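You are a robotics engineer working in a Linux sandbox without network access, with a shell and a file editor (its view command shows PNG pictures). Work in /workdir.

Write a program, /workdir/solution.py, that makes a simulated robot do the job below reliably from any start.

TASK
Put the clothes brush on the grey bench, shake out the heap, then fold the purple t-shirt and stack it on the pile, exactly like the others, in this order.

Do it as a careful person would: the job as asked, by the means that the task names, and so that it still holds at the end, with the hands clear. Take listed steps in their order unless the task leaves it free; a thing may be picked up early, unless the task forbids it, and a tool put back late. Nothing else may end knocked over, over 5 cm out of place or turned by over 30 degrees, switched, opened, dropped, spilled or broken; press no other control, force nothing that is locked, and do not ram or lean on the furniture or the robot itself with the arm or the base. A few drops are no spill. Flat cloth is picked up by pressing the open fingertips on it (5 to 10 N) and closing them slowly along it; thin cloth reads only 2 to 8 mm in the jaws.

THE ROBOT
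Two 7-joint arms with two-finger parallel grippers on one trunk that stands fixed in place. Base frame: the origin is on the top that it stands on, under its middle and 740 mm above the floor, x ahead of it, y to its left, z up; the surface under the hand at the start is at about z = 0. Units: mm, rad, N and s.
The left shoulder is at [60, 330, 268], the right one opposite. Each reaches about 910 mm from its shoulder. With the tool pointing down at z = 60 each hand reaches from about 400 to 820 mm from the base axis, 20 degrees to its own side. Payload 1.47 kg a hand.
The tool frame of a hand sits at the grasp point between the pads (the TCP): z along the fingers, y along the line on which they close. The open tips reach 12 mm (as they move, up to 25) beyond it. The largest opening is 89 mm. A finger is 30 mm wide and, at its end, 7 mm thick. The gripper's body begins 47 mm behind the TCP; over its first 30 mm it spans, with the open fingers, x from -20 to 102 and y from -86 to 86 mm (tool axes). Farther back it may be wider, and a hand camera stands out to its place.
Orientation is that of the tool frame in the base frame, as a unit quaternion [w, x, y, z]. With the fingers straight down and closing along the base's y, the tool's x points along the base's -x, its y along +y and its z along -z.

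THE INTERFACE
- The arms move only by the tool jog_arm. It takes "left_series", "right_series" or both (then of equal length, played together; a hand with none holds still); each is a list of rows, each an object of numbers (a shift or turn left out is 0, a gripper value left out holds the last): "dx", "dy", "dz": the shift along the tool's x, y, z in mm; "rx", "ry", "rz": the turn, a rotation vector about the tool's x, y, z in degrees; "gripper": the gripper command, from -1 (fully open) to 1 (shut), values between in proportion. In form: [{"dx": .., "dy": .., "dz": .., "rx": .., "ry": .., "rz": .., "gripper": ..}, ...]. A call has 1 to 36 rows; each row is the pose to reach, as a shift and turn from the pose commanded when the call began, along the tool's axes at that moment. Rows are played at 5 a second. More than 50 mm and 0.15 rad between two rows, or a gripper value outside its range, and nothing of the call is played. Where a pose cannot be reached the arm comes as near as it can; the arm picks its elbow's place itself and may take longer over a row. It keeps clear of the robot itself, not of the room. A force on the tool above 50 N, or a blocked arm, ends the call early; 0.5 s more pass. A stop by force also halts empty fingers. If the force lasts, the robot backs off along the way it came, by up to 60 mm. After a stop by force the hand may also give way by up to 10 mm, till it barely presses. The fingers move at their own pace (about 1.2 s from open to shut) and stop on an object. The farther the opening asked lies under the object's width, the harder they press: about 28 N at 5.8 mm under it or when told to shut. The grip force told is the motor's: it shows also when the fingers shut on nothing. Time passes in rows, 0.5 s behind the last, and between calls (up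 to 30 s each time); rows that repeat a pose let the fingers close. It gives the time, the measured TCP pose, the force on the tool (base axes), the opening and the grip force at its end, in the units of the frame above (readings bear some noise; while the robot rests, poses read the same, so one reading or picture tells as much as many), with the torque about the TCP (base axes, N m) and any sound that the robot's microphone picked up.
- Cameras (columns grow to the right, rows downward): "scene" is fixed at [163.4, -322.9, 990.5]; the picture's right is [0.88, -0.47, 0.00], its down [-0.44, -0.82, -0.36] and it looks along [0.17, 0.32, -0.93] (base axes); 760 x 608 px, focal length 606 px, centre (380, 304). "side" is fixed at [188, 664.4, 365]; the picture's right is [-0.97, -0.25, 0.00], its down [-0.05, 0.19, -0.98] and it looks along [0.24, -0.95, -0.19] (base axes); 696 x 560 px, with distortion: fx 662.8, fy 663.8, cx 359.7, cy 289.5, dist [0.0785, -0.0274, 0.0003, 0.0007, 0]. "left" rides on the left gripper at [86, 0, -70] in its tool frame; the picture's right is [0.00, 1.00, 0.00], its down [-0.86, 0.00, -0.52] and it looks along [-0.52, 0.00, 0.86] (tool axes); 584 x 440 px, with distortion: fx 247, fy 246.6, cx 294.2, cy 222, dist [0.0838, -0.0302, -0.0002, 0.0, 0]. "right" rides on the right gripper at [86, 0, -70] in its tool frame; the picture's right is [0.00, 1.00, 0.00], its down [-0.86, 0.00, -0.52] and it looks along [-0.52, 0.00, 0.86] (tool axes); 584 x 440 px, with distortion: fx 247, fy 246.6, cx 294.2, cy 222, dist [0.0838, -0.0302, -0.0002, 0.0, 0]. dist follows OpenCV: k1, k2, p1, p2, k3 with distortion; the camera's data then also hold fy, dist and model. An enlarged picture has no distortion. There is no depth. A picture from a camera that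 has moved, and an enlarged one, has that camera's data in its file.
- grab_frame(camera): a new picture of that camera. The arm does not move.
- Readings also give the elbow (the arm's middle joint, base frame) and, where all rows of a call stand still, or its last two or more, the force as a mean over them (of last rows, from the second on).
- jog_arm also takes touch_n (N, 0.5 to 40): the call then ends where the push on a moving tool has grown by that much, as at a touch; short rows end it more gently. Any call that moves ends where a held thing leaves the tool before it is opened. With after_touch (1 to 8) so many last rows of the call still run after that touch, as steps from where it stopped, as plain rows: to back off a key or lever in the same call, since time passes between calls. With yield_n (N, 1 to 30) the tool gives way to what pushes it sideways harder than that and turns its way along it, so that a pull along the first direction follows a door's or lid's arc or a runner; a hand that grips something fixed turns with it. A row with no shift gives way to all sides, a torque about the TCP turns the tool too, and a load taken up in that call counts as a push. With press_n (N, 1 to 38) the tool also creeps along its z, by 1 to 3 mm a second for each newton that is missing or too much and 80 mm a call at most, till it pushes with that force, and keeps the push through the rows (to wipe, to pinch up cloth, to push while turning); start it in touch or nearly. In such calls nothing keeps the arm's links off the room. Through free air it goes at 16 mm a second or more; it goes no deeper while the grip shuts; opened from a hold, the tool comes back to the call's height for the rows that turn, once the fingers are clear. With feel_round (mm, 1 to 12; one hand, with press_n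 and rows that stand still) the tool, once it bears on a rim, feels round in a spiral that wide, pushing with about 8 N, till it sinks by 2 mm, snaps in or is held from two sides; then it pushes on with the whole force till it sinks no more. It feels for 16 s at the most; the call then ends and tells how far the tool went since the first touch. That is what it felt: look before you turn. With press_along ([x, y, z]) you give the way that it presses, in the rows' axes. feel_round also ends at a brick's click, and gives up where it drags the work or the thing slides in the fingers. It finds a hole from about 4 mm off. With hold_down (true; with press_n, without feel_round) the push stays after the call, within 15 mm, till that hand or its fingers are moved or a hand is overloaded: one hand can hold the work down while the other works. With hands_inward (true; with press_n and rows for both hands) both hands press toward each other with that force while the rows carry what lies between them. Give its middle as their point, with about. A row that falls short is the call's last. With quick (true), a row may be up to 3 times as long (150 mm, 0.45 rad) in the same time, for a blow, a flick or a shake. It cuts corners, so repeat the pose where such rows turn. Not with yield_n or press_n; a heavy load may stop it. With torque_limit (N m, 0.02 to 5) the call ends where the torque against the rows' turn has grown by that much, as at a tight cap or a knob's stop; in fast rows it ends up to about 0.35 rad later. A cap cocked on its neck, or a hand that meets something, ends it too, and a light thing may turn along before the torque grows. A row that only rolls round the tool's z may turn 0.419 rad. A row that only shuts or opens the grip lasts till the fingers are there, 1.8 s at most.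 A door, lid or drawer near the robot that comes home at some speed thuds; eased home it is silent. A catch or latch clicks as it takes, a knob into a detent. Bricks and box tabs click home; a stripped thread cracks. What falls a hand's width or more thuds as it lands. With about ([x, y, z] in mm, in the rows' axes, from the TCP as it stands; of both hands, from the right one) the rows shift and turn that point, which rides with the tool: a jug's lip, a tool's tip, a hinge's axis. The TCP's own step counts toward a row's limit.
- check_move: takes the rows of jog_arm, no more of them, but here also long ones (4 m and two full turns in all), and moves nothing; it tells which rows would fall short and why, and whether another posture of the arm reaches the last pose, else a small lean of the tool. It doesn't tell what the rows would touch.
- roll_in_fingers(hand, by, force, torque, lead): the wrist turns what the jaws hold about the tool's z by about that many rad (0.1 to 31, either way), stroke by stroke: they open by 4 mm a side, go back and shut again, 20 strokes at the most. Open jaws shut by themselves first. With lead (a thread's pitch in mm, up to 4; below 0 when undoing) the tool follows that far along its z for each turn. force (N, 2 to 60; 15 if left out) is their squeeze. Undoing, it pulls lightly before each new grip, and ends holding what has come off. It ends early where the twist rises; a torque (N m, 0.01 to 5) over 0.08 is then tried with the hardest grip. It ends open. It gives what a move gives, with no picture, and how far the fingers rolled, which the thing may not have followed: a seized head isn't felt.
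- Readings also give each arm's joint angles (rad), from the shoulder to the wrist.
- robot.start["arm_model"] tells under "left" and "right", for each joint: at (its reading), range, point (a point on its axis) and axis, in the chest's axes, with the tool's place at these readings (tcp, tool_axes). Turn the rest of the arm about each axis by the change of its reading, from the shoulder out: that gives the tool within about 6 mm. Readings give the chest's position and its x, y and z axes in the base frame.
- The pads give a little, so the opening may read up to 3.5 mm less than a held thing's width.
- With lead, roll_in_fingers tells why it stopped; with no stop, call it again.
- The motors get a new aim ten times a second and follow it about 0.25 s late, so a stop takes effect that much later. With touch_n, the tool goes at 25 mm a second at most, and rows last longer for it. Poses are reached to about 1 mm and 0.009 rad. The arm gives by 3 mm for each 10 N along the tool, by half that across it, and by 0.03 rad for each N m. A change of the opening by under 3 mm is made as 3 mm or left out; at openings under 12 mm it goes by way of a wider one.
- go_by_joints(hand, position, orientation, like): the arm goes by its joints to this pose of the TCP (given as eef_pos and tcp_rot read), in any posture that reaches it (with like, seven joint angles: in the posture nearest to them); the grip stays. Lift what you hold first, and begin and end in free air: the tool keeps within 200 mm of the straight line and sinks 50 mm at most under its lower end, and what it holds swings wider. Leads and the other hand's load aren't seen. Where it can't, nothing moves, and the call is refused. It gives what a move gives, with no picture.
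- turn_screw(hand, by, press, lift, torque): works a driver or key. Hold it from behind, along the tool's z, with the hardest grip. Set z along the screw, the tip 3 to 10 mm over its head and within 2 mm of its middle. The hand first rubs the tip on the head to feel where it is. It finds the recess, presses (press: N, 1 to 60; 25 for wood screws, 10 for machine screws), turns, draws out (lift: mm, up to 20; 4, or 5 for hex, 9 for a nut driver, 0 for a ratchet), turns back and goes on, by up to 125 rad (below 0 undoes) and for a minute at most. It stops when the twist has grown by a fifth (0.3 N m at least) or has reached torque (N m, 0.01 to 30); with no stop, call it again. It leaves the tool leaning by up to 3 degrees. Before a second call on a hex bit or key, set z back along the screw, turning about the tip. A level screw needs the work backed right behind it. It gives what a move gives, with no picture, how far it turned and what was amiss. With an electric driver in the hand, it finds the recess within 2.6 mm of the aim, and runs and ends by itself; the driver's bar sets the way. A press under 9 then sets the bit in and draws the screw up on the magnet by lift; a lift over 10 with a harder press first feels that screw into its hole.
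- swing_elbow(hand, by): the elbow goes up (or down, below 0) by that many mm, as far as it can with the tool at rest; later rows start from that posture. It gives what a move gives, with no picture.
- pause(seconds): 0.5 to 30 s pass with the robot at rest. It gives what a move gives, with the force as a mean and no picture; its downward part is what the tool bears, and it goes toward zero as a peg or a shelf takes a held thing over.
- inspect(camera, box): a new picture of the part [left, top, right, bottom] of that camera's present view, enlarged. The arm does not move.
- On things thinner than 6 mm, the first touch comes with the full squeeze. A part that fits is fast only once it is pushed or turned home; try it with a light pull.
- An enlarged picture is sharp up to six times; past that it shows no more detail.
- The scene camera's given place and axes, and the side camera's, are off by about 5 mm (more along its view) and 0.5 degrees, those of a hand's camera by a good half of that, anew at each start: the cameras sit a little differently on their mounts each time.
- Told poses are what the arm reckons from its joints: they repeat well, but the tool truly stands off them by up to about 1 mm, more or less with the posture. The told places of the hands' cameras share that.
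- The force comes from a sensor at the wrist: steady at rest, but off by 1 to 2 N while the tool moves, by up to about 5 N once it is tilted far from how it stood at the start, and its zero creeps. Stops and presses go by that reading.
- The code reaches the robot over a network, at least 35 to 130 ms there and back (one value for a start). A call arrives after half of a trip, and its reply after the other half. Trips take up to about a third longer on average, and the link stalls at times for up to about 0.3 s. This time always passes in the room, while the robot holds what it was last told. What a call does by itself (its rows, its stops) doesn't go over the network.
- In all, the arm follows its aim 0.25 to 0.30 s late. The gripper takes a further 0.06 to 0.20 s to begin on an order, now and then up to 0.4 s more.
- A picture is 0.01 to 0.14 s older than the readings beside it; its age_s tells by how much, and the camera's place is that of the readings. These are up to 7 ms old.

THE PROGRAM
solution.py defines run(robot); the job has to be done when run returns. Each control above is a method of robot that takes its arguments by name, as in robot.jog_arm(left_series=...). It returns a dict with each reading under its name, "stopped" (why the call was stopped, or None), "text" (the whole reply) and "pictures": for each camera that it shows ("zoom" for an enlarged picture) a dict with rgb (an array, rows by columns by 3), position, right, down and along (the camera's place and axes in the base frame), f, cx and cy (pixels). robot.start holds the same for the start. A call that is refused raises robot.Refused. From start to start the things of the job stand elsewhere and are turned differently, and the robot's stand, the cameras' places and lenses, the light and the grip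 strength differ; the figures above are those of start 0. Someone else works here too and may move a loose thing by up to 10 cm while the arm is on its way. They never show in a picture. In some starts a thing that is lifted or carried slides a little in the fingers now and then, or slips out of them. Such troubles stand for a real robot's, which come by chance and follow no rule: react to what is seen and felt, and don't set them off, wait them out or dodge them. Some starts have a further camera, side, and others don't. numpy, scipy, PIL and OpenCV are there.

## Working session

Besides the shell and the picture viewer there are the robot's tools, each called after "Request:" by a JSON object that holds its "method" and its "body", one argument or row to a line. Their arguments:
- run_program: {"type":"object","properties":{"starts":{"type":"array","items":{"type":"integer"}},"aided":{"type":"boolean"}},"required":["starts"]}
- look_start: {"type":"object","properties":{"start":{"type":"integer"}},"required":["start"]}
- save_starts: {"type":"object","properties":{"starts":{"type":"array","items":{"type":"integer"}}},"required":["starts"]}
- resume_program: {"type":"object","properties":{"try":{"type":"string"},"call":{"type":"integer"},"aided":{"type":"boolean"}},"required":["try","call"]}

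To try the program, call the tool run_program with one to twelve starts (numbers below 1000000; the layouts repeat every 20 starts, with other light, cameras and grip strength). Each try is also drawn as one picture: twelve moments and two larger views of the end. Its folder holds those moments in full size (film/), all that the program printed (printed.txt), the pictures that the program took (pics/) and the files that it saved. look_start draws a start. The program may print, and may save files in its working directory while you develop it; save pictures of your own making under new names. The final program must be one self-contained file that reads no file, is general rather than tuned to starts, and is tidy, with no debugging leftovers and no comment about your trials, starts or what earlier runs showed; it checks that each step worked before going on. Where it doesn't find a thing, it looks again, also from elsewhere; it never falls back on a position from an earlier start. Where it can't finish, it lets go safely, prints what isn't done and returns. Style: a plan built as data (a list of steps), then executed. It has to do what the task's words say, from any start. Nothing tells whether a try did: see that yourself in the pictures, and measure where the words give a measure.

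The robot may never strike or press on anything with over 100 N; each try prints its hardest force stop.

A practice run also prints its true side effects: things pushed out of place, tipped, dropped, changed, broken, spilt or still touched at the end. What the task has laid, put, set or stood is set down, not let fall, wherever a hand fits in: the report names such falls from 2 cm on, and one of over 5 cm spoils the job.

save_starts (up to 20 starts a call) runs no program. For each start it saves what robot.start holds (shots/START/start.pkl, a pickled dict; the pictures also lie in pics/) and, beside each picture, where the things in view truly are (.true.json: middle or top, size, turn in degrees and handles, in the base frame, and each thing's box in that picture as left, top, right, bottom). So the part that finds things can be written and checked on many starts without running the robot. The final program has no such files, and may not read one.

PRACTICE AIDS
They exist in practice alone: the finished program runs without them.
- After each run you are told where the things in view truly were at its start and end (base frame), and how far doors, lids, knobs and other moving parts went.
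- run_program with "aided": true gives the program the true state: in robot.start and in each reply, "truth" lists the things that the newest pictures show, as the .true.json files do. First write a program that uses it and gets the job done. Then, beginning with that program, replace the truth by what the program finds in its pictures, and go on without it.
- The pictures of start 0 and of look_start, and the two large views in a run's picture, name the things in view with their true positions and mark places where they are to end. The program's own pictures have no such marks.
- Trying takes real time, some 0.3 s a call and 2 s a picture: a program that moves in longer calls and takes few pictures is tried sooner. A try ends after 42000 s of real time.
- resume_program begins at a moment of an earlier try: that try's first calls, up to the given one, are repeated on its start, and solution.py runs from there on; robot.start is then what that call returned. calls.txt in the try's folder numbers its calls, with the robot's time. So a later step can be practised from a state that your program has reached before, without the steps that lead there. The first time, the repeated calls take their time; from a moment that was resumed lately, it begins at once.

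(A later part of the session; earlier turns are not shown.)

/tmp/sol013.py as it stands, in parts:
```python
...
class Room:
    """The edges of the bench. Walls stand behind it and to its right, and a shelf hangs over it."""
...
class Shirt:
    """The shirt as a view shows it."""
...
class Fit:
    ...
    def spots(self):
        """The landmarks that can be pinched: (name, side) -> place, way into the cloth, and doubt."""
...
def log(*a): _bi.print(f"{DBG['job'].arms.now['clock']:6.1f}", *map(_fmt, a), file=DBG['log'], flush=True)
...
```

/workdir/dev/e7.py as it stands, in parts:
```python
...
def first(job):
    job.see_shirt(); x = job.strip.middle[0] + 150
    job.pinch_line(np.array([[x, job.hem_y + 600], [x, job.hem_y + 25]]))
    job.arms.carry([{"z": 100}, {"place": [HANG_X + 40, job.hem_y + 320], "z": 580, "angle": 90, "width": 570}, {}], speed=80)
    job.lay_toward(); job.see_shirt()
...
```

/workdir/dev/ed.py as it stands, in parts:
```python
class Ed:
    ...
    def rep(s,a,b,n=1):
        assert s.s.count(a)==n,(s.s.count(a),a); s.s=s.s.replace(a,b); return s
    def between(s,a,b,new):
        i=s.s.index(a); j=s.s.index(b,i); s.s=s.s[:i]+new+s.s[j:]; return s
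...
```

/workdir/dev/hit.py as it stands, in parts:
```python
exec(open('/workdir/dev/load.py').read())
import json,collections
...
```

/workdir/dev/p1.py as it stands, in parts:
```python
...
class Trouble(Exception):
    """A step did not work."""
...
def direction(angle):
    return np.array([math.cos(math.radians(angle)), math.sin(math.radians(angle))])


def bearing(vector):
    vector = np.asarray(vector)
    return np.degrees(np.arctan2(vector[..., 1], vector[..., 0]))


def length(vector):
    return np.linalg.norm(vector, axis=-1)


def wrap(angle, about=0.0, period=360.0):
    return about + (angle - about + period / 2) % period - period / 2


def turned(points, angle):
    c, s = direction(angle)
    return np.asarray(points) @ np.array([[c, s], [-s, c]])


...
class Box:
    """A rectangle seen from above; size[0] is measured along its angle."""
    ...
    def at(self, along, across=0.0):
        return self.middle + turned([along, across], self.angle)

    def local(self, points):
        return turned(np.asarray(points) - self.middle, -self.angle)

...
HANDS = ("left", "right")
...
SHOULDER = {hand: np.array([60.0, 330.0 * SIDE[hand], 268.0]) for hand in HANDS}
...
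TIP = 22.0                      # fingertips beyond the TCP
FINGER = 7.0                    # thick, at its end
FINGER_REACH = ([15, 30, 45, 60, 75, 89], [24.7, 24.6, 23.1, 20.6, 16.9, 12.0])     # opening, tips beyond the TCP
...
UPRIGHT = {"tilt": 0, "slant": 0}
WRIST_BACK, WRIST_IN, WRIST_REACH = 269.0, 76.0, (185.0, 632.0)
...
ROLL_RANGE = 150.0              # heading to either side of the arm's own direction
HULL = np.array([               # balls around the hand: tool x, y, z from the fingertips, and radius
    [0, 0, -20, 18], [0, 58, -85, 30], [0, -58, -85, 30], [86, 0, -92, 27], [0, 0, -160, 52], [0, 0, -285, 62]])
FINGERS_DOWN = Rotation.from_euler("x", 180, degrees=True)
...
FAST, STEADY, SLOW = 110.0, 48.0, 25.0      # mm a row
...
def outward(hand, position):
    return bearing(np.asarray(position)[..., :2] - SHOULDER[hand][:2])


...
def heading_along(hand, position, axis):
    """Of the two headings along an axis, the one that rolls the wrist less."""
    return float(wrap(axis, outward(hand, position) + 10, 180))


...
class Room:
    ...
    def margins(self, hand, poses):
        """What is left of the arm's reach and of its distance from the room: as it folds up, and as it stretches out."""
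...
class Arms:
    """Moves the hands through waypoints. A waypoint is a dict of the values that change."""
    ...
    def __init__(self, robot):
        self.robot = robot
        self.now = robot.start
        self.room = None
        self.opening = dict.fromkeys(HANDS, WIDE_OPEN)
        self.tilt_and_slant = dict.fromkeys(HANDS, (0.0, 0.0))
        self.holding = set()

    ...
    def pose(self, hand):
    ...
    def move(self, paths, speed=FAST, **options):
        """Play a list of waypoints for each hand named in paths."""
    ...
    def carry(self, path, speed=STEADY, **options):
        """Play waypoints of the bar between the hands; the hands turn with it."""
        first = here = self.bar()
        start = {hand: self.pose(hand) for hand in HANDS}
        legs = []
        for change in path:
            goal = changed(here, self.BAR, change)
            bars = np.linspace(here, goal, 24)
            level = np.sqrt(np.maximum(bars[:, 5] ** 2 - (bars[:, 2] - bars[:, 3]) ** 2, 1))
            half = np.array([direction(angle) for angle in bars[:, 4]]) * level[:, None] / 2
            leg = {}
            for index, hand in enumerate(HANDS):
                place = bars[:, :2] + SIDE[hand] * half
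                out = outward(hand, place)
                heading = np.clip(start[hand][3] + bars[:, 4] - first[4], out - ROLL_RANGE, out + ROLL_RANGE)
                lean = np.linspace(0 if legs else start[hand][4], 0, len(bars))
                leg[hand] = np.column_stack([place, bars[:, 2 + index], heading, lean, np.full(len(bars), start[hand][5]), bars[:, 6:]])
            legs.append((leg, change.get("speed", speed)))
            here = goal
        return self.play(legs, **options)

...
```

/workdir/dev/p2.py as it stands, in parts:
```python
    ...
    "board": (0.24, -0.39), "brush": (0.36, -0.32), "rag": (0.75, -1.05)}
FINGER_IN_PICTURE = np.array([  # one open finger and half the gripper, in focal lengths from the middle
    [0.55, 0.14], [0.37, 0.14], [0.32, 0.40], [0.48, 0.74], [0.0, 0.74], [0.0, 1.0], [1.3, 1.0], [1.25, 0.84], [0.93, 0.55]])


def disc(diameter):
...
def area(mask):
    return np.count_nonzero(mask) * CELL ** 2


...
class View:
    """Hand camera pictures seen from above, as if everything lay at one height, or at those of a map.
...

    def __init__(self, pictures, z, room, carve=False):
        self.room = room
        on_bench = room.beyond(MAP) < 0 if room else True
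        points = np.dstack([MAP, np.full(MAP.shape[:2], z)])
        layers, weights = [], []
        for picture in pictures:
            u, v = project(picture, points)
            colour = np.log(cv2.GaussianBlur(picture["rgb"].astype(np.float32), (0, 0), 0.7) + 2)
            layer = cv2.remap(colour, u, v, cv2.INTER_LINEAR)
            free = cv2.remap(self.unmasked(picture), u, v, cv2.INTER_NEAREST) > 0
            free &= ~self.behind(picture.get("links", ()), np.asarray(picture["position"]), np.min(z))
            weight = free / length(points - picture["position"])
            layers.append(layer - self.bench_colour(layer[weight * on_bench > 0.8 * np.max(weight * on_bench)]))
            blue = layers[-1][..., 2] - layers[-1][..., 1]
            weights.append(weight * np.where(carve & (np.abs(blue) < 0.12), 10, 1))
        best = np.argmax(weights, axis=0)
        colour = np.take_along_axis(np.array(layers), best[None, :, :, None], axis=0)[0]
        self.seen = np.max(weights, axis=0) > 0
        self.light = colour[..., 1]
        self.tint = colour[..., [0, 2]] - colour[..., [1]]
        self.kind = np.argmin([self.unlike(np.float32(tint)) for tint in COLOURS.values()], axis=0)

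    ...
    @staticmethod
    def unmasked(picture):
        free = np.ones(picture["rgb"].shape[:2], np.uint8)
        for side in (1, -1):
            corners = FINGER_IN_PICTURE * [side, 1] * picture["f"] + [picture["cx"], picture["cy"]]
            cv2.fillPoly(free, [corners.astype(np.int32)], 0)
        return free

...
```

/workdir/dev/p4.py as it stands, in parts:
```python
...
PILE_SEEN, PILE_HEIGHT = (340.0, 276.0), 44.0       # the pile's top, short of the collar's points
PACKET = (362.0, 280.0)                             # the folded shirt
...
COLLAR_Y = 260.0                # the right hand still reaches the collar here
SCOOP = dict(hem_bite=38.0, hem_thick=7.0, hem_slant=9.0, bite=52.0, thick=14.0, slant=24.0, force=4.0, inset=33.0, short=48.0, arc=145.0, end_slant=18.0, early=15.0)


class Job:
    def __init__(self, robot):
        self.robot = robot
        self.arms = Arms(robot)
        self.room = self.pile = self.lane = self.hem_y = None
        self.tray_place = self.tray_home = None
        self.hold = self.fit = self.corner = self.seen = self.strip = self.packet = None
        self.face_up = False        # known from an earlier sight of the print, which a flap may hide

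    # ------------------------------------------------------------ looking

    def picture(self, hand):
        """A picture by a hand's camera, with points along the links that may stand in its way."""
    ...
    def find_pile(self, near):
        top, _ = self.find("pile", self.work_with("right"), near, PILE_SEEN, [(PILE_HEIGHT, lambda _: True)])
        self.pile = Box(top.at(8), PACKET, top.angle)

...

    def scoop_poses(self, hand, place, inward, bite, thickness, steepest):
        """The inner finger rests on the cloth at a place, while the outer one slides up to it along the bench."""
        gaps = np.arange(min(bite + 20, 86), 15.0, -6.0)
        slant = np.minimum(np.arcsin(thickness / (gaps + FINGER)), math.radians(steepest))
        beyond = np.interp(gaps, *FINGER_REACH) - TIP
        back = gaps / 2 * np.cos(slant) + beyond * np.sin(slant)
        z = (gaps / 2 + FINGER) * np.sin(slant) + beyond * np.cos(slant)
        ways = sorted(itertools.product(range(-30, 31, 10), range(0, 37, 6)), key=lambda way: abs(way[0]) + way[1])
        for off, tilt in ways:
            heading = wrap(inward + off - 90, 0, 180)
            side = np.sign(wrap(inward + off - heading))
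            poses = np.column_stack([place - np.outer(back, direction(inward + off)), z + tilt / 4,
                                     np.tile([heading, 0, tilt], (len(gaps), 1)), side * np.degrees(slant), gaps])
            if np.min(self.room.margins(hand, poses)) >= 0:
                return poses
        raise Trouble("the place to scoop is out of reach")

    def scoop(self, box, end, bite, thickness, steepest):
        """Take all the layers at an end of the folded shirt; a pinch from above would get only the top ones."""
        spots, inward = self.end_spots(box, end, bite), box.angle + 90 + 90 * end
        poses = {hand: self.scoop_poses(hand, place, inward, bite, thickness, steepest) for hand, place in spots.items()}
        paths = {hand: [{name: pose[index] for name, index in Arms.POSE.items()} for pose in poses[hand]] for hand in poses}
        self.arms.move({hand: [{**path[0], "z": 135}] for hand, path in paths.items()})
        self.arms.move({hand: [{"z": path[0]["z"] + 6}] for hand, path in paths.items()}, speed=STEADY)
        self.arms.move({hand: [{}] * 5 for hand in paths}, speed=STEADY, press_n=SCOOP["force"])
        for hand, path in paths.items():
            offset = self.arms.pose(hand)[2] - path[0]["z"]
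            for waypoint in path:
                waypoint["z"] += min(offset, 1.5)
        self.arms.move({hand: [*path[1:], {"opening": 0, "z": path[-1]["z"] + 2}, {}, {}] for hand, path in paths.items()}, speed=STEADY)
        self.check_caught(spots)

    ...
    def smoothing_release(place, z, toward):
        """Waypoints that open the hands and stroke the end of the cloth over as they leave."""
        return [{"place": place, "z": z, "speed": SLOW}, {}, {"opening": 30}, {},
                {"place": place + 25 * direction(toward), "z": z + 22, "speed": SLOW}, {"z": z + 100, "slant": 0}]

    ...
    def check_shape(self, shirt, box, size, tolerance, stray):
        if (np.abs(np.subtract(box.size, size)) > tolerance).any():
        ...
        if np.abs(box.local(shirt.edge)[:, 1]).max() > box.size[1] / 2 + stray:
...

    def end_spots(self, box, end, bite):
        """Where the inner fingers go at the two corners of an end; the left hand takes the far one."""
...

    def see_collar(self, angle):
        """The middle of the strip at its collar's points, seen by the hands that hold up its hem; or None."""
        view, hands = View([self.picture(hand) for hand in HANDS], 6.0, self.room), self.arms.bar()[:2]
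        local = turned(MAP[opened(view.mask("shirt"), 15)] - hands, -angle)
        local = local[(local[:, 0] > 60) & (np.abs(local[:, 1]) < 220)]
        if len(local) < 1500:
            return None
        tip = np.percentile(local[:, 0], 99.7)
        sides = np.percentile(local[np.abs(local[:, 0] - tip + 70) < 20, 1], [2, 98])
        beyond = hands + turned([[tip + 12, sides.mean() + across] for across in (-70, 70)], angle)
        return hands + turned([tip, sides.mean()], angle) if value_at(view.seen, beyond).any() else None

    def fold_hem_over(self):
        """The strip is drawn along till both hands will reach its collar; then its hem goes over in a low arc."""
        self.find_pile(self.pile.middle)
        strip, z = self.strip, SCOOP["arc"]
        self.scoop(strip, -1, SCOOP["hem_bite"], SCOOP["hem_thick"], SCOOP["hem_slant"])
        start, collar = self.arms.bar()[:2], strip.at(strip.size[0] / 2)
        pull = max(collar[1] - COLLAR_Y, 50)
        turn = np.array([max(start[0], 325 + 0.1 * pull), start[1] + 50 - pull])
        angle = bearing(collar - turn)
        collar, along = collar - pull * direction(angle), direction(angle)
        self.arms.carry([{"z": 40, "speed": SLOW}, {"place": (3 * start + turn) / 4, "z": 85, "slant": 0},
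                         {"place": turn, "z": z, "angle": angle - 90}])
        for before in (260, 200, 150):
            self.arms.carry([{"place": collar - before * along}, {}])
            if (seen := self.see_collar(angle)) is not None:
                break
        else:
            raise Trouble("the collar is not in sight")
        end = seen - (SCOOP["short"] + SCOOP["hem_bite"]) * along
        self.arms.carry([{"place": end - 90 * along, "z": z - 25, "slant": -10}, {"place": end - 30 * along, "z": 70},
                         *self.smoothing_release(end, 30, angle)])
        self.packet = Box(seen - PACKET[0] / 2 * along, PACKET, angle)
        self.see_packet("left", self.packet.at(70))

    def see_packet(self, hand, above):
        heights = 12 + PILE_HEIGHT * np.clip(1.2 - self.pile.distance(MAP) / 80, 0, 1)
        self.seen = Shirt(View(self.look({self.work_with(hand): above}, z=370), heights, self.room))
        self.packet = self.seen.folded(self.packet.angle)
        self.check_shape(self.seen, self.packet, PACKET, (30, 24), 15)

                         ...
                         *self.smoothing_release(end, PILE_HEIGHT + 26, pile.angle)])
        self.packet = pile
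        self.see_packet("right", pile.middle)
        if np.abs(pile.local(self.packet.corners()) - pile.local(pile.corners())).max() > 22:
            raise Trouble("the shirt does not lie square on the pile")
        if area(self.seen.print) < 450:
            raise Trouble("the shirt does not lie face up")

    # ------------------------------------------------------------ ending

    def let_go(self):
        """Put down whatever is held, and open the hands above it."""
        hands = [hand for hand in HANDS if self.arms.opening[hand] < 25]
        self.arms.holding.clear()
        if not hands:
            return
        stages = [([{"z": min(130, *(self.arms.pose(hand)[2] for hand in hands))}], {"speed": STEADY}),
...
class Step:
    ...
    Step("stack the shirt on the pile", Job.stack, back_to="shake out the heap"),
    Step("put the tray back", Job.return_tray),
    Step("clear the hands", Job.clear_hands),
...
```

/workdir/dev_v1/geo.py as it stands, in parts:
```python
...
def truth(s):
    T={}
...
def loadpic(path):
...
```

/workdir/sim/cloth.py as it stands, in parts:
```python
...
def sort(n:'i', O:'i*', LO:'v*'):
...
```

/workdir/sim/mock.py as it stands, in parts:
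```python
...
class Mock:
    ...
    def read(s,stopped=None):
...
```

View /tmp/m.png

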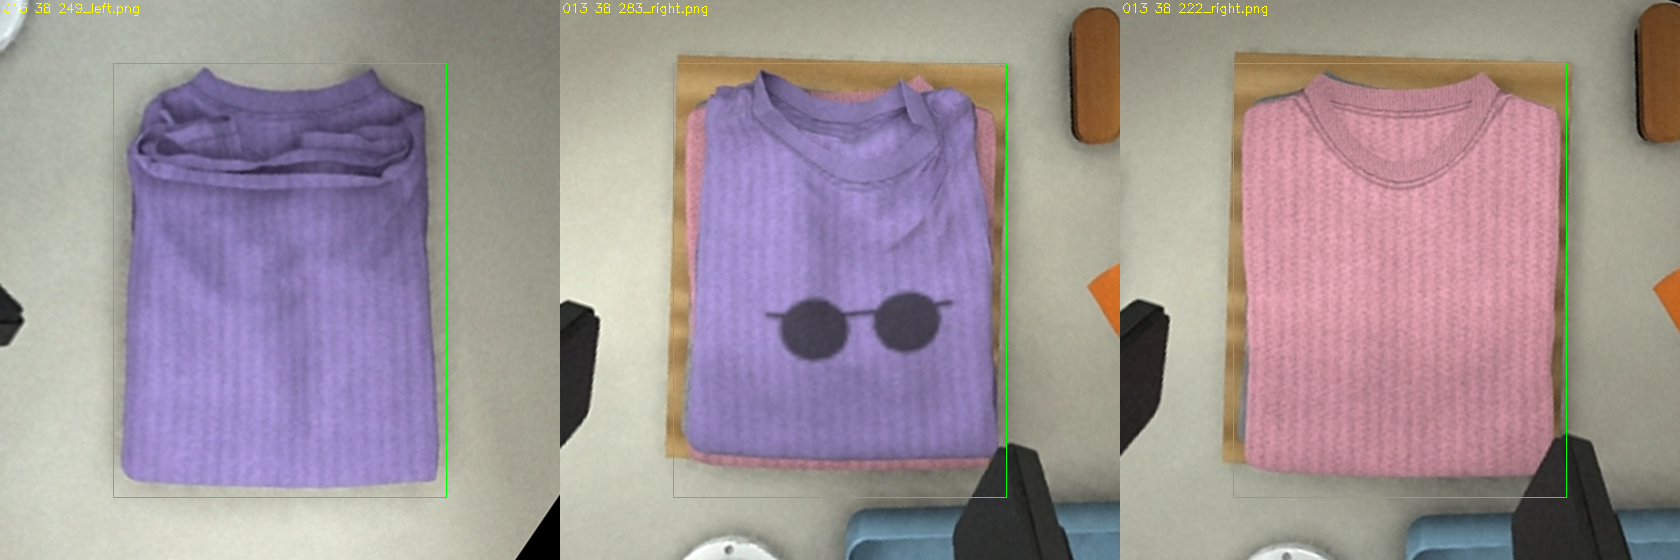

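```bash
cd /workdir && cp -r dev dev_013 && cat dev/ed.py && cat > /tmp/e1.py <<'EOF'
import sys; sys.path.insert(0,'/workdir/dev')
from ed import Ed
with Ed('/workdir/dev/p1.py') as e:
    e.rep("[86, 0, -92, 27]", "[92, 0, -95, 36]")
    e.rep('''                out = outward(hand, place)
                heading = np.clip(start[hand][3] + bars[:, 4] - first[4], out - ROLL_RANGE, out + ROLL_RANGE)
                lean = np.linspace(0 if legs else start[hand][4], 0, len(bars))
                leg[hand] = np.column_stack([place, bars[:, 2 + index], heading, lean, np.full(len(bars), start[hand][5]), bars[:, 6:]])
''','''                heading = start[hand][3] + bars[:, 4] - first[4]
                out = outward(hand, place - WRIST_BACK * np.sin(np.radians(bars[:, 6:7])) * direction(heading[-1] + 90))
                lean_and_tilt = np.linspace([0, 0] if legs else start[hand][4:6], 0, len(bars))
                leg[hand] = np.column_stack([place, bars[:, 2 + index], np.clip(heading, out - ROLL_RANGE, out + ROLL_RANGE),
                                             lean_and_tilt, bars[:, 6:]])
''')
with Ed('/workdir/dev/p4.py') as e:
    e.between('SCOOP = dict(', '\n\n\nclass Job', '''SCOOP = dict(hem_bite=38.0, hem_thick=7.0, hem_slant=9.0, bite=42.0, thick=13.0, slant=24.0, force=4.0, inset=30.0, short=17.0, arc=145.0,
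             end_slant=18.0, grip=12.0, touch=-200.0, finish=125.0, start_slant=40.0, crowd=115.0, sag=0.0)''')
    e.between('    def scoop_poses(', '        self.arms.move({hand: [{**path[0], "z": 135}]', '''    def scoop_path(self, hand, place, inward, bite, thickness, steepest):
        """The inner finger rests on the cloth at a place, while the outer one slides up to it along the bench."""
        gaps = np.arange(min(bite + 20, 86), 15.0, -6.0)
        slant = np.minimum(np.arcsin(thickness / (gaps + FINGER)), math.radians(steepest))
        beyond = np.interp(gaps, *FINGER_REACH) - TIP
        back = gaps / 2 * np.cos(slant) + beyond * np.sin(slant)
        z = (gaps / 2 + FINGER) * np.sin(slant) + beyond * np.cos(slant)
        heading = wrap(inward - 90, 0, 180)
        for tilt in sorted(range(-24, 25, 2), key=abs):
            poses = np.column_stack([place - np.outer(back, direction(inward)), z + abs(tilt) / 4, np.tile([heading, 0, tilt], (len(gaps), 1)),
                                     np.sign(wrap(inward - heading)) * np.degrees(slant), gaps])
            if np.min(self.room.margins(hand, poses)) >= 0:
                return [{name: pose[index] for name, index in Arms.POSE.items()} for pose in poses]
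        raise Trouble("the place to scoop is out of reach")

    def scoop(self, spots, *how):
        """Take all the layers at an end of the folded shirt; a pinch from above would get only the top ones."""
        paths = {hand: self.scoop_path(hand, place, *how) for hand, place in spots.items()}
''')
    e.between('    def see_collar(', '    def see_packet(', '''    def see_collar(self, angle):
        """The middle of the strip at its collar's points, seen by the hands that hold up its hem; or None."""
        shirt = Shirt(View([self.picture(hand) for hand in HANDS], 6.0, self.room, fingers_open=False))
        hands = self.arms.bar()[:2]
        edge, normals = turned(shirt.edge - hands, -angle), turned(shirt.normals, -angle)
        front = edge[(normals[:, 0] > 0.5) & (edge[:, 0] > 60) & (np.abs(edge[:, 1]) < 160)]
        if len(front) < 15:
            return None
        tip = np.sort(front[:, 0])[-2]
        sides = [edge[(side * normals[:, 1] > 0.85) & (side * edge[:, 1] > 80) & (np.abs(edge[:, 0] - tip + 85) < 35), 1] for side in (1, -1)]
        if min(map(len, sides)) < 3 or abs(np.median(sides[0]) - np.median(sides[1]) - self.strip.size[1]) > 40:
            return None
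        return hands + turned([tip, np.mean([np.median(side) for side in sides])], angle)

    def fold_hem_over(self):
        """The strip is drawn along till both hands will reach its collar; then its hem goes over in a low arc."""
        self.find_pile(self.pile.middle)
        strip, z = self.strip, SCOOP["arc"]
        for hand, place in self.end_spots(strip, -1, SCOOP["hem_bite"]).items():
            self.scoop({hand: place}, strip.angle, SCOOP["hem_bite"], SCOOP["hem_thick"], SCOOP["hem_slant"])
            self.arms.move({hand: [{"z": 22, "slant": -12}]}, speed=SLOW)
        start, collar = self.arms.bar()[:2], strip.at(strip.size[0] / 2)
        pull = max(collar[1] - COLLAR_Y, 50)
        turn = np.array([max(start[0], 325 + 0.1 * pull), start[1] + 50 - pull])
        angle = bearing(collar - turn)
        collar, along = collar - pull * direction(angle), direction(angle)
        self.arms.carry([{"z": 45, "speed": SLOW}, {"place": (3 * start + turn) / 4, "z": 90, "slant": -22},
                         {"place": turn, "z": z, "angle": angle - 90}])
        for before in (240, 190, 140):
            self.arms.carry([{"place": collar - before * along, "slant": 0}, {}])
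            if (seen := self.see_collar(angle)) is not None:
                break
        else:
            raise Trouble("the collar is not in sight")
        end = seen - (SCOOP["short"] + SCOOP["grip"]) * along
        self.arms.carry([{"place": end - 90 * along, "z": z - 35}, {"place": end - 30 * along, "z": 62, "speed": SLOW},
                         *self.smoothing_release(end, 28, angle)])
        self.packet = Box(seen - PACKET[0] / 2 * along, PACKET, angle)
        self.see_packet("left", self.packet.at(70))
        self.check_shape(self.seen, self.packet, (self.strip.size[0] / 2, PACKET[1]), (30, 24), 15)

''')
    e.between('        self.check_shape(self.seen, self.packet, PACKET, (30, 24), 15)', '    # ------------------------------------------------------------ ending', '''
    def touch_down(self, width):
        """Where the hanging packet meets the pile: at its near edge, or as near to it as the arms' feet allow."""
        for along in np.arange(SCOOP["touch"], 0, 2.0):
            tips = np.array([self.pile.at(along, side * width / 2) for side in (1, -1)])
            if length(tips - SHOULDER["right"][:2]).min() > SCOOP["crowd"] and tips[:, 0].min() > 110:
                break
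        return self.pile.at(along)

    def stack(self):
        """Hung by its open end and laid down away from the robot, the packet turns face up."""
        self.find_pile(self.pile.middle)
        packet, pile = self.packet, self.pile
        self.scoop(self.end_spots(packet, 1, SCOOP["bite"]), packet.angle + 180, SCOOP["bite"], SCOOP["thick"], SCOOP["slant"])
        bar, back, ahead = self.arms.bar(), -direction(packet.angle), direction(pile.angle)
        hang = self.strip.size[0] / 2 - SCOOP["grip"]
        lifted, top = bar[:2] + 0.8 * hang * back, PILE_HEIGHT + hang
        start, end = self.touch_down(bar[5]), pile.at(SCOOP["finish"])
        self.arms.carry([{"z": 30, "slant": -12, "speed": SLOW}, {"place": bar[:2] + 60 * back, "z": 100, "slant": 0, "speed": SLOW},
                         {"place": lifted, "z": 340},
                         {"place": [min(lifted[0], self.room.back - 400), lifted[1]], "angle": bar[4] + pile.angle + 180 - packet.angle},
                         {"z": top + 26, "slant": SCOOP["start_slant"]}, {"place": [max(start[0], 260), start[1]]},
                         {"place": start, "speed": SLOW}, {}, {}])
        self.arms.carry([{"z": top + 2, "speed": SLOW}, {"place": start + 12 * ahead, "z": top - 30, "speed": SLOW},
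                         {"place": start + (100 - SCOOP["sag"]) * ahead, "z": top - 100, "speed": 35},
                         {"place": end - 35 * ahead, "z": PILE_HEIGHT + 55, "slant": SCOOP["end_slant"], "speed": 35},
                         *self.smoothing_release(end, PILE_HEIGHT + 28, pile.angle)])

    def stroke(self, place, shift, force):
        """Wipe the open fingertips over the shirt on the pile."""
        heading = heading_along("right", place, self.pile.angle)
        self.arms.move({"right": [{"place": place, "z": PILE_HEIGHT + 110, "heading": heading, **UPRIGHT, "opening": 80}]})
        self.arms.move({"right": [{"z": PILE_HEIGHT + 22}]}, speed=SLOW)
        self.arms.move({"right": [*[{}] * 7, {"place": place + shift}, {}]}, speed=5, press_n=force)
        self.arms.move({"right": [{"z": PILE_HEIGHT + 110}]}, speed=STEADY)

    def edges_on_pile(self):
        """The near, far, right and left edges of the shirt, in the pile's axes."""
        self.packet = self.pile
        self.see_packet("right", self.pile.middle)
        low, high = np.percentile(self.pile.local(self.seen.edge), [1, 99], axis=0)
        return np.array([low[0], high[0], low[1], high[1]])

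    def square_up(self):
        near, far, right, left = self.edges_on_pile()
        self.check_shape(self.seen, self.packet, PACKET, (30, 24), 15)
        if area(self.seen.print) < 450:
            raise Trouble("the shirt does not lie face up")

''')
    e.rep('''        self.pile = Box(top.at(8), PACKET, top.angle)''','''        self.pile = Box(top.middle, PACKET, top.angle)''')
    e.rep('''    Step("put the tray back"''','''    Step("square the shirt up", Job.square_up, back_to="shake out the heap"),
    Step("put the tray back"''')
with Ed('/workdir/dev/p2.py') as e:
    e.rep("def __init__(self, pictures, z, room, carve=False):","def __init__(self, pictures, z, room, carve=False, fingers_open=True):")
    e.rep("cv2.remap(self.unmasked(picture), u, v","cv2.remap(self.unmasked(picture, fingers_open), u, v")
    e.rep('''    def unmasked(picture):
        free = np.ones(picture["rgb"].shape[:2], np.uint8)
        for side in (1, -1):
            corners = FINGER_IN_PICTURE * [side, 1]''','''    def unmasked(picture, fingers_open):
        free = np.ones(picture["rgb"].shape[:2], np.uint8)
        for side in (1, -1):
            corners = (OPEN_FINGER if fingers_open else SHUT_FINGER) * [side, 1]''')
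    e.rep("FINGER_IN_PICTURE = np.array([  # one open finger and half the gripper, in focal lengths from the middle","OPEN_FINGER = np.array([        # one finger and half the gripper in a picture, in focal lengths from its middle")
    e.rep("[1.25, 0.84], [0.93, 0.55]])\n","[1.25, 0.84], [0.93, 0.55]])\nSHUT_FINGER = np.array([[0.0, 0.03], [0.14, 0.03], [0.3, 0.5], [0.75, 0.8], [0.8, 1.0], [0.0, 1.0]])\n")
EOF
python3 /tmp/e1.py; python3 dev/mont.py 2 584 runs/013_start38/pics/239_left.png runs/013_start38/pics/240_right.png $(ls runs/013_start28/pics/*_left.png | tail -6 | head -1) ; grep -n "see_collar" runs/013_start*/log.txt | grep "<"; python3 - <<'EOF'
import sys; sys.path.insert(0,'/workdir/dev')
import geo
print({k:v for k,v in geo.truth(18).items() if 'pink' in k or 'board' in k or 'grey t' in k})
EOF
```

```text
class Ed:
    def __init__(s,f): s.f=f; s.s=open(f).read()
    def rep(s,a,b,n=1):
        assert s.s.count(a)==n,(s.s.count(a),a); s.s=s.s.replace(a,b); return s
    def between(s,a,b,new):
        i=s.s.index(a); j=s.s.index(b,i); s.s=s.s[:i]+new+s.s[j:]; return s
    def __enter__(s): return s
    def __exit__(s,t,*a):
        if not t: open(s.f,'w').write(s.s)
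runs/013_start20/log.txt:299: 545.5 < see_collar [378.3, 271.9]
runs/013_start21/log.txt:228: 377.9 < see_collar [396.5, 267.8]
runs/013_start22/log.txt:228: 397.1 < see_collar [353.3, 262.0]
runs/013_start23/log.txt:293: 496.5 < see_collar [366.1, 270.7]
runs/013_start26/log.txt:272: 474.1 < see_collar [309.9, 262.1]
runs/013_start28/log.txt:235: 413.9 < see_collar [352.5, 297.5]
runs/013_start30/log.txt:289: 496.2 < see_collar [342.9, 261.6]
runs/013_start33/log.txt:265: 468.1 < see_collar [316.3, 279.4]
runs/013_start38/log.txt:217: 371.9 < see_collar [349.7, 263.7]
{'folded pink t-shirt': {'name': 'folded pink t-shirt', 'centre': [380.0, -445.0, 34.0], 'size': [286.0, 372.0, 20.0], 'yaw': -92.0, 'tilt': 0, 'foot_top_z': [25.0, 44.0], 'box': [-6, 132, 43, 244]}, 'folded grey t-shirt': {'name': 'folded grey t-shirt', 'centre': [397.0, -445.0, 14.0], 'size': [286.0, 372.0, 20.0], 'yaw': -95.0, 'tilt': 0, 'foot_top_z': [1.0, 27.0], 'box': [-6, 87, 56, 242]}, 'shirt board': {'name': 'shirt board', 'centre': [387.0, -441.0, 3.0], 'size': [320.0, 390.0, 5.0], 'yaw': -94.0, 'tilt': 0, 'foot_top_z': [0.0, 5.0], 'box': [-6, 42, 87, 250]}}
```

View /tmp/m.png

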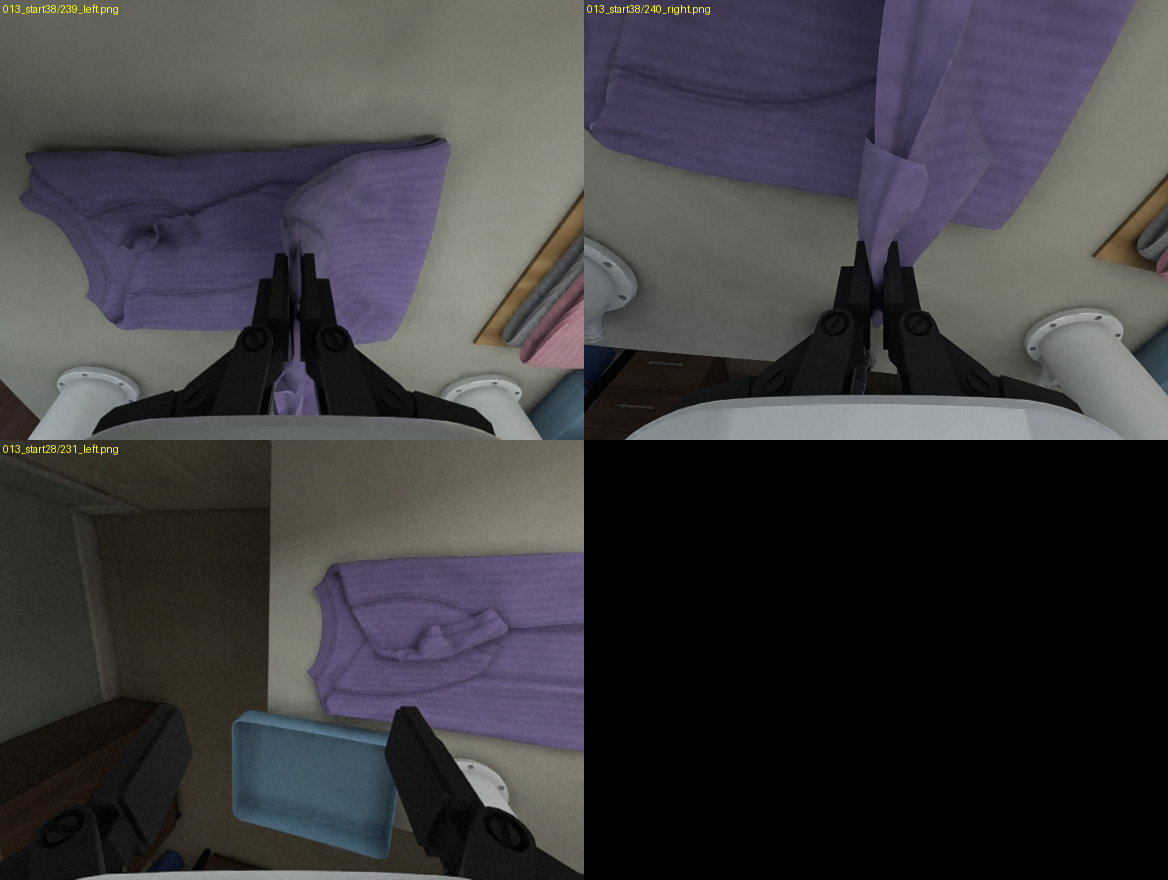

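```bash
cd /workdir && python3 - <<'EOF'
import sys; sys.path.insert(0,'/workdir/dev')
from ed import Ed
with Ed('/workdir/dev/p4.py') as e:
    e.rep('Shirt(View([self.picture(hand) for hand in HANDS], 6.0, self.room, fingers_open=False))','Shirt(View([self.picture("left")], 6.0, self.room, fingers_open=False))')
EOF
cat dev/load.py; sed -n 1,30p dev/geo.py | cut -c1-200; cat > /tmp/t1.py <<'EOF'
exec(open('/workdir/dev/load.py').read())
import glob, json, types
from PIL import Image
for n in (20,21,22,23,26,28,30,33,38):
    d=f'/workdir/runs/013_start{n}'; L=open(d+'/log.txt').read().split('\n')
    i=[k for k,l in enumerate(L) if '> see_collar' in l][-1]; ang=float(L[i].split('(')[1].split(')')[0])
    j=[k for k in range(i) if '| l [' in L[k] and '| r [' in L[k]][-1]; P=[np.array(eval(L[j].split(f'| {h} ')[1].split(' gap')[0])) for h in 'lr']
    strip=[l for l in L[:i] if '> scoop' in l][-1]; W=float(strip.split('), ')[0].split(', ')[-1])
    pk=[l for l in L[i:] if 'check_shape' in l][:1]
    best=min((f for f in glob.glob(d+'/pics/*_left.png')),key=lambda f:length(np.array(geo.loadpic(f)['position'])-(P[0][:3]+[86,0,92])))
    T=geo.truth(n%20); cx,cy=[t for k,t in T.items() if 'bench' in k][0]['top'][:2]
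    job=Job.__new__(Job); job.room=Room(cx-390,cx+400,cy-690,cy+690); job.picture=lambda h:geo.loadpic(best); job.arms=types.SimpleNamespace(bar=lambda:(P[0]+P[1])/2); job.strip=Box(0,(675,W),0)
    s=''
    if pk:
        m=eval(pk[0].split('Box')[1].split(', (3')[0]+(')' if pk[0].split('Box')[1].split(', (3')[0].count('(')>pk[0].split('Box')[1].split(', (3')[0].count(')') else '')) if False else None
        v=[float(x) for x in re.findall(r'-?\d+\.\d+',pk[0].split('Box')[1])[:5]]; s=(np.array(v[:2])+v[2]/2*direction(v[4])).round()
    r=job.see_collar(ang); print(n,best[-12:],L[i+1].split('collar')[1],None if r is None else r.round(),'packet',s)
EOF
python3 /tmp/t1.py
```

```text
import sys,glob,time,os,pickle; sys.path.insert(0,'/workdir/dev')
for _f in ('p1','p2','p3','p4'):
    if os.path.exists(f'/workdir/dev/{_f}.py'): exec(compile(open(f'/workdir/dev/{_f}.py').read(),f'/workdir/dev/{_f}.py','exec'))
import geo
def rgb(v):
    c=np.exp(np.dstack([v.light+v.tint[...,1],v.light,v.light+v.tint[...,0]]))*140*v.seen[...,None]
    return np.clip(c,0,255).astype('u1')
def up(im): return np.ascontiguousarray(im[::-1,::-1])
def line(im,pts,col,close=True): cv2.polylines(im,[to_cells(pts)],close,col,1)
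def sheet(ims,cols,scale=1,out='/tmp/m.png'):
    ims=list(ims)+[np.zeros_like(ims[0])]*(-len(ims)%cols)
    m=np.vstack([np.hstack(ims[i:i+cols]) for i in range(0,len(ims),cols)]); cv2.imwrite(out,cv2.resize(m,None,fx=scale,fy=scale,interpolation=cv2.INTER_AREA))
import json,glob,pickle,numpy as np,cv2
def truth(s):
    T={}
    for f in glob.glob(f'/workdir/shots/{s}/pics/*.true.json'):
        for t in json.load(open(f))['things']: T[t['name']]=t
    return T
def start(s): return pickle.load(open(f'/workdir/shots/{s}/start.pkl','rb'))
def loadpic(path):
    p=json.load(open(path.replace('.png','.json'))); p={k:(np.array(v) if isinstance(v,list) else v) for k,v in p.items()}
    p['rgb']=cv2.imread(path)[:,:,::-1].copy(); return p
def rays(p,uv):
    uv=np.asarray(uv,float).reshape(-1,2)
    K=np.array([[p['f'],0,p['cx']],[0,p.get('fy',p['f']),p['cy']],[0,0,1.]])
    n=cv2.undistortPoints(uv[:,None],K,np.array(p.get('dist',np.zeros(5)),float))[:,0]
    return n[:,:1]*p['right']+n[:,1:]*p['down']+p['along']
def proj(p,X):
    d=np.asarray(X,float)-p['position']; z=d@p['along']; x=d@p['right']/z; y=d@p['down']/z
    if 'dist' in p:
        k1,k2,p1,p2,_=p['dist']; r2=np.minimum(x*x+y*y,2.6); g=1+k1*r2+k2*r2*r2
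        x,y=x*g+2*p1*x*y+p2*(r2+2*x*x),y*g+p1*(r2+2*y*y)+2*p2*x*y
    return np.stack([x*p['f']+p['cx'],y*p.get('fy',p['f'])+p['cy']],-1)
def ortho(p,z=0,x=(-150,800),y=(-1000,900),res=2.):
    X,Y=np.meshgrid(np.arange(x[1],x[0],-res),np.arange(y[1],y[0],-res),indexing='ij')
    uv=proj(p,np.stack([X,Y,np.full_like(X,z)],-1)).astype(np.float32)
    return cv2.remap(p['rgb'],uv[...,0],uv[...,1],cv2.INTER_LINEAR)
20 313_left.png  [378.3, 271.9] [379. 279.] packet 
21 245_left.png  [396.5, 267.8] [397. 278.] packet [396. 273.]
22 247_left.png  [353.3, 262.0] [354. 267.] packet [354. 265.]
23 314_left.png  [366.1, 270.7] [324. 274.] packet 
26 292_left.png  [309.9, 262.1] [310. 267.] packet [308. 267.]
28 263_left.png  [352.5, 297.5] [281. 292.] packet [318. 293.]
30 316_left.png  [342.9, 261.6] [345. 264.] packet [340. 267.]
33 287_left.png  [316.3, 279.4] [310. 288.] packet 
38 239_left.png  [349.7, 263.7] [345. 270.] packet [346. 269.]
```

```bash
cd /workdir && for n in 20 21 22 23 26 27 28 30 33 38; do echo "== $n"; awk '/===== fold the first/{f=1} /===== fold the hem/{f=0} f' runs/013_start$n/log.txt | grep -v "UNWIND\|  jog\|SHOT\|TEXT\|> stretch\|> lay_toward\|note_hold\|> second_fold" | cut -c1-200 | tail -9; done
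```

```text
== 20
 446.8 FIT 21 616.5 held [[13.5, -142.8], [636.8, -117.9]] up True ends [[549.5, 395.4], [507.0, -202.6]] ((hem, 1), (shoulder, 1), (shoulder, -1), (sleeve, 1))
 446.8 > pinch ({left: ([549.5, 395.4], 85.9), right: ([507.0, -202.6], 85.9)}) 
 474.2 > lay ([657.5, 112.0], [265.0, 112.0], 382.5, 14) 
 489.5 FIT 24 801.6 held [[29.3, -156.3], [650.7, -131.3]] up False ends [[556.4, 398.9], [521.7, -194.5]] ((hem, 1), (hem, -1), (shoulder, 1), (shoulder, -1))
 489.5 < second_fold ({left: ([652.8, 319.0], -60.0), right: ([589.7, -194.7], 90.0)}, [118.8, 59.7], [1.0, -0.0])
 489.5 ===== fold the second side real 135 min
 489.5 < second_fold ({left: ([652.8, 319.0], -60.0), right: ([589.7, -194.7], 90.0)}, [118.8, 59.7], [1.0, -0.0])
 489.5 > pinch ({left: ([652.8, 319.0], -60.0), right: ([589.7, -194.7], 90.0)}) 
 515.3 > check_shape (Shirt, Box([402.7, 122.4], (684.8, 280.5), 90.5), (660, 280.0), (45, 24), 18) 
== 21
 282.9 FIT 12 764.9 held [[25.9, -103.5], [638.7, -140.6]] up False ends [[488.4, 425.3], [528.0, -166.2]] ((hem, 1), (hem, -1), (shoulder, 1), (sleeve, 1))
 282.9 > pinch ({left: ([488.4, 425.3], 93.8), right: ([528.0, -166.2], 93.8)}) 
 304.9 > lay ([655.0, 109.5], [265.0, 109.5], 380.0, 14) 
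 319.3 FIT 15 831.8 held [[26.9, -135.1], [643.0, -128.6]] up False ends [[535.6, 397.1], [518.3, -189.4]] ((hem, 1), (hem, -1), (shoulder, 1), (shoulder, -1))
 319.3 < second_fold ({left: ([633.1, 318.4], 90.0), right: ([586.3, -187.8], 90.0)}, [117.5, 75.5], [1.0, -0.0])
 319.3 ===== fold the second side real 92 min
 319.3 < second_fold ({left: ([633.1, 318.4], 90.0), right: ([586.3, -187.8], 90.0)}, [117.5, 75.5], [1.0, -0.0])
 319.3 > pinch ({left: ([633.1, 318.4], 90.0), right: ([586.3, -187.8], 90.0)}) 
 346.6 > check_shape (Shirt, Box([389.8, 120.2], (677.8, 264.7), 89.5), (660, 280.0), (45, 24), 18) 
== 22
 310.1 FIT 16 1025.8 held [[39.3, -130.7], [643.7, -132.1]] up False ends [[503.8, 448.5], [493.0, -131.0]] ((hem, 1), (hem, -1), (shoulder, 1), (shoulder, -1))
 310.1 > pinch ({left: ([503.8, 448.5], 88.9), right: ([493.0, -131.0], 88.9)}) 
 331.1 > lay ([660.0, 154.5], [235.0, 154.5], 415.0, 14) 
 344.0 FIT 19 1098.7 held [[34.9, -151.6], [639.8, -133.5]] up False ends [[523.0, 431.9], [493.8, -144.5]] ((hem, 1), (hem, -1), (shoulder, 1), (shoulder, -1))
 344.0 < second_fold ({left: ([644.9, 349.5], -60.0), right: ([561.8, -145.3], 90.0)}, [147.6, 69.5], [1.0, -0.0])
 344.0 ===== fold the second side real 94 min
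 344.0 < second_fold ({left: ([644.9, 349.5], -60.0), right: ([561.8, -145.3], 90.0)}, [147.6, 69.5], [1.0, -0.0])
 344.0 > pinch ({left: ([644.9, 349.5], -60.0), right: ([561.8, -145.3], 90.0)}) 
 370.5 > check_shape (Shirt, Box([362.2, 168.1], (677.2, 285.8), 90.3), (660, 280.0), (45, 24), 18) 
== 23
 399.1 FIT 19 847.1 held [[29.7, -151.6], [643.1, -146.4]] up True ends [[471.2, 474.8], [462.7, -114.1]] ((hem, 1), (hem, -1), (shoulder, 1), (shoulder, -1))
 399.1 > pinch ({left: ([471.2, 474.8], 89.2), right: ([462.7, -114.1], 89.2)}) 
 420.5 > lay ([612.5, 182.0], [190.0, 182.0], 412.5, 14) 
 432.1 FIT 22 836.8 held [[33.1, -150.7], [640.8, -137.8]] up False ends [[470.5, 471.7], [452.3, -118.5]] ((hem, 1), (hem, -1), (shoulder, 1), (shoulder, -1))
 432.1 < second_fold ({left: ([568.1, 393.1], 90.0), right: ([520.3, -118.3], 90.0)}, [117.1, 72.3], [1.0, -0.0])
 432.1 ===== fold the second side real 102 min
 432.1 < second_fold ({left: ([568.1, 393.1], 90.0), right: ([520.3, -118.3], 90.0)}, [117.1, 72.3], [1.0, -0.0])
 432.1 > pinch ({left: ([568.1, 393.1], 90.0), right: ([520.3, -118.3], 90.0)}) 
 458.3 > check_shape (Shirt, Box([320.9, 196.9], (680.4, 284.8), 89.7), (660, 280.0), (45, 24), 18) 
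== 26
 385.8 FIT 21 900.7 held [[37.0, -143.8], [644.2, -112.7]] up True ends [[473.1, 465.7], [429.4, -119.2]] ((hem, 1), (shoulder, 1), (shoulder, -1))
 385.8 > pinch ({left: ([473.1, 465.7], 85.7), right: ([429.4, -119.2], 85.7)}) 
 408.4 > lay ([612.5, 182.0], [190.0, 182.0], 412.5, 14) 
 420.4 FIT 24 837.5 held [[29.1, -138.1], [640.7, -129.2]] up False ends [[465.9, 473.6], [444.3, -115.9]] ((hem, 1), (hem, -1), (shoulder, 1), (shoulder, -1))
 420.4 < second_fold ({left: ([577.4, 404.8], 90.0), right: ([512.3, -114.8], 90.0)}, [127.5, 58.1], [1.0, 0.0])
 420.4 ===== fold the second side real 107 min
 420.4 < second_fold ({left: ([577.4, 404.8], 90.0), right: ([512.3, -114.8], 90.0)}, [127.5, 58.1], [1.0, 0.0])
 420.4 > pinch ({left: ([577.4, 404.8], 90.0), right: ([512.3, -114.8], 90.0)}) 
 444.0 > check_shape (Shirt, Box([327.4, 195.1], (676.5, 285.5), 90.3), (660, 280.0), (45, 24), 18) 
== 27
 507.5 FIT 33 589.8 held [[42.6, -134.3], [632.1, -170.4]] up True ends [[480.4, 486.6], [527.3, -108.3]] ((hem, 1), (hem, -1), (shoulder, 1), (shoulder, -1))
 507.5 ===== fold the first side real 129 min
 507.5 > pinch ({left: ([480.4, 486.6], 94.5), right: ([527.3, -108.3], 94.5)}) 
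 534.6 > lay ([557.5, 159.5], [205.0, 159.5], 342.5, 14) 
 551.9 FIT 36 828.9 held [[19.7, -89.6], [647.3, -97.7]] up False ends [[434.6, 444.8], [431.2, -131.7]] ((hem, 1), (shoulder, 1), (shoulder, -1))
 551.9 > pinch ({left: ([434.6, 444.8], 89.7), right: ([431.2, -131.7], 89.7)}) 
 580.1 > lay ([557.5, 159.5], [230.0, 159.5], 317.5, 14) 
 594.2 FIT 39 679.6 held [[34.0, -105.6], [634.9, -129.8]] up True ends [[494.7, 444.3], [484.4, -119.6]] ((hem, 1), (hem, -1), (shoulder, 1))
 594.2 > pinch ({left: ([494.7, 444.3], 89.0), right: ([484.4, -119.6], 89.0)}) 
== 28
 306.5 FIT 16 931.2 held [[25.7, -131.7], [646.1, -137.2]] up True ends [[459.8, 552.0], [451.4, -39.6]] ((hem, 1), (hem, -1), (shoulder, 1), (shoulder, -1), (sleeve, 1))
 306.5 > pinch ({left: ([459.8, 552.0], 89.2), right: ([451.4, -39.6], 89.2)}) 
 327.1 > lay ([657.5, 255.5], [190.0, 255.5], 457.5, 14) 
 347.4 FIT 20 931.6 held [[31.4, -139.0], [648.1, -133.1]] up False ends [[466.3, 550.1], [446.1, -42.4]] ((hem, 1), (hem, -1), (shoulder, 1), (shoulder, -1))
 347.4 < second_fold ({left: ([606.5, 462.7], 90.0), right: ([514.1, -41.6], 90.0)}, [168.8, 67.2], [1.0, 0.0])
 347.4 ===== fold the second side real 94 min
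 347.4 < second_fold ({left: ([606.5, 462.7], 90.0), right: ([514.1, -41.6], 90.0)}, [168.8, 67.2], [1.0, 0.0])
 347.4 > pinch ({left: ([606.5, 462.7], 90.0), right: ([514.1, -41.6], 90.0)}) 
 380.6 > check_shape (Shirt, Box([308.9, 269.6], (683.6, 280.7), 91.3), (660, 280.0), (45, 24), 18) 
== 30
 409.2 FIT 21 881.0 held [[33.3, -142.5], [637.4, -123.1]] up True ends [[510.1, 430.6], [482.0, -148.3]] ((hem, 1), (shoulder, 1), (shoulder, -1))
 409.2 > pinch ({left: ([510.1, 430.6], 87.2), right: ([482.0, -148.3], 87.2)}) 
 431.3 > lay ([605.0, 152.0], [235.0, 152.0], 360.0, 14) 
 443.5 FIT 24 935.0 held [[37.1, -139.0], [644.4, -127.8]] up False ends [[509.2, 438.8], [488.5, -140.9]] ((hem, 1), (shoulder, 1), (shoulder, -1))
 443.5 < second_fold ({left: ([606.1, 359.4], 60.0), right: ([556.4, -139.8], 90.0)}, [120.6, 57.8], [1.0, 0.0])
 443.5 ===== fold the second side real 123 min
 443.5 < second_fold ({left: ([606.1, 359.4], 60.0), right: ([556.4, -139.8], 90.0)}, [120.6, 57.8], [1.0, 0.0])
 443.5 > pinch ({left: ([606.1, 359.4], 60.0), right: ([556.4, -139.8], 90.0)}) 
 470.1 > check_shape (Shirt, Box([355.2, 163.3], (673.4, 272.6), 92.8), (660, 280.0), (45, 24), 18) 
== 33
 353.2 FIT 14 883.8 held [[22.7, -114.9], [645.7, -133.4]] up False ends [[445.5, 485.4], [452.1, -97.3]] ((hem, 1), (hem, -1), (shoulder, 1), (sleeve, 1))
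 353.2 > pinch ({left: ([445.5, 485.4], 90.7), right: ([452.1, -97.3], 90.7)}) 
 374.3 > lay ([665.0, 189.6], [190.0, 189.6], 465.0, 14) 
 395.3 FIT 18 986.0 held [[24.1, -128.0], [633.7, -143.7]] up False ends [[458.0, 481.7], [456.1, -105.8]] ((hem, 1), (hem, -1), (shoulder, 1), (shoulder, -1))
 395.3 < second_fold ({left: ([600.1, 397.4], 90.0), right: ([524.1, -103.3], 90.0)}, [159.4, 77.2], [1.0, 0.0])
 395.3 ===== fold the second side real 94 min
 395.3 < second_fold ({left: ([600.1, 397.4], 90.0), right: ([524.1, -103.3], 90.0)}, [159.4, 77.2], [1.0, 0.0])
 395.3 > pinch ({left: ([600.1, 397.4], 90.0), right: ([524.1, -103.3], 90.0)}) 
 425.5 > check_shape (Shirt, Box([317.9, 202.6], (674.8, 272.3), 91.4), (660, 280.0), (45, 24), 18) 
== 38
 279.3 ===== fold the first side real 76 min
 279.3 > pinch ({left: ([540.0, 466.8], 91.7), right: ([556.9, -93.9], 91.7)}) 
 305.9 > lay ([612.5, 157.0], [230.0, 157.0], 372.5, 14) 
 320.0 FIT 15 888.6 held [[33.0, -130.9], [639.8, -140.0]] up False ends [[492.9, 447.6], [497.8, -129.6]] ((hem, 1), (hem, -1), (shoulder, 1), (shoulder, -1))
 320.0 < second_fold ({left: ([589.8, 368.2], 90.0), right: ([565.8, -126.4], 90.0)}, [112.7, 81.8], [1.0, 0.0])
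 320.0 ===== fold the second side real 87 min
 320.0 < second_fold ({left: ([589.8, 368.2], 90.0), right: ([565.8, -126.4], 90.0)}, [112.7, 81.8], [1.0, 0.0])
 320.0 > pinch ({left: ([589.8, 368.2], 90.0), right: ([565.8, -126.4], 90.0)}) 
 346.1 > check_shape (Shirt, Box([356.3, 177.1], (675.3, 269.1), 91.6), (660, 280.0), (45, 24), 18) 
```

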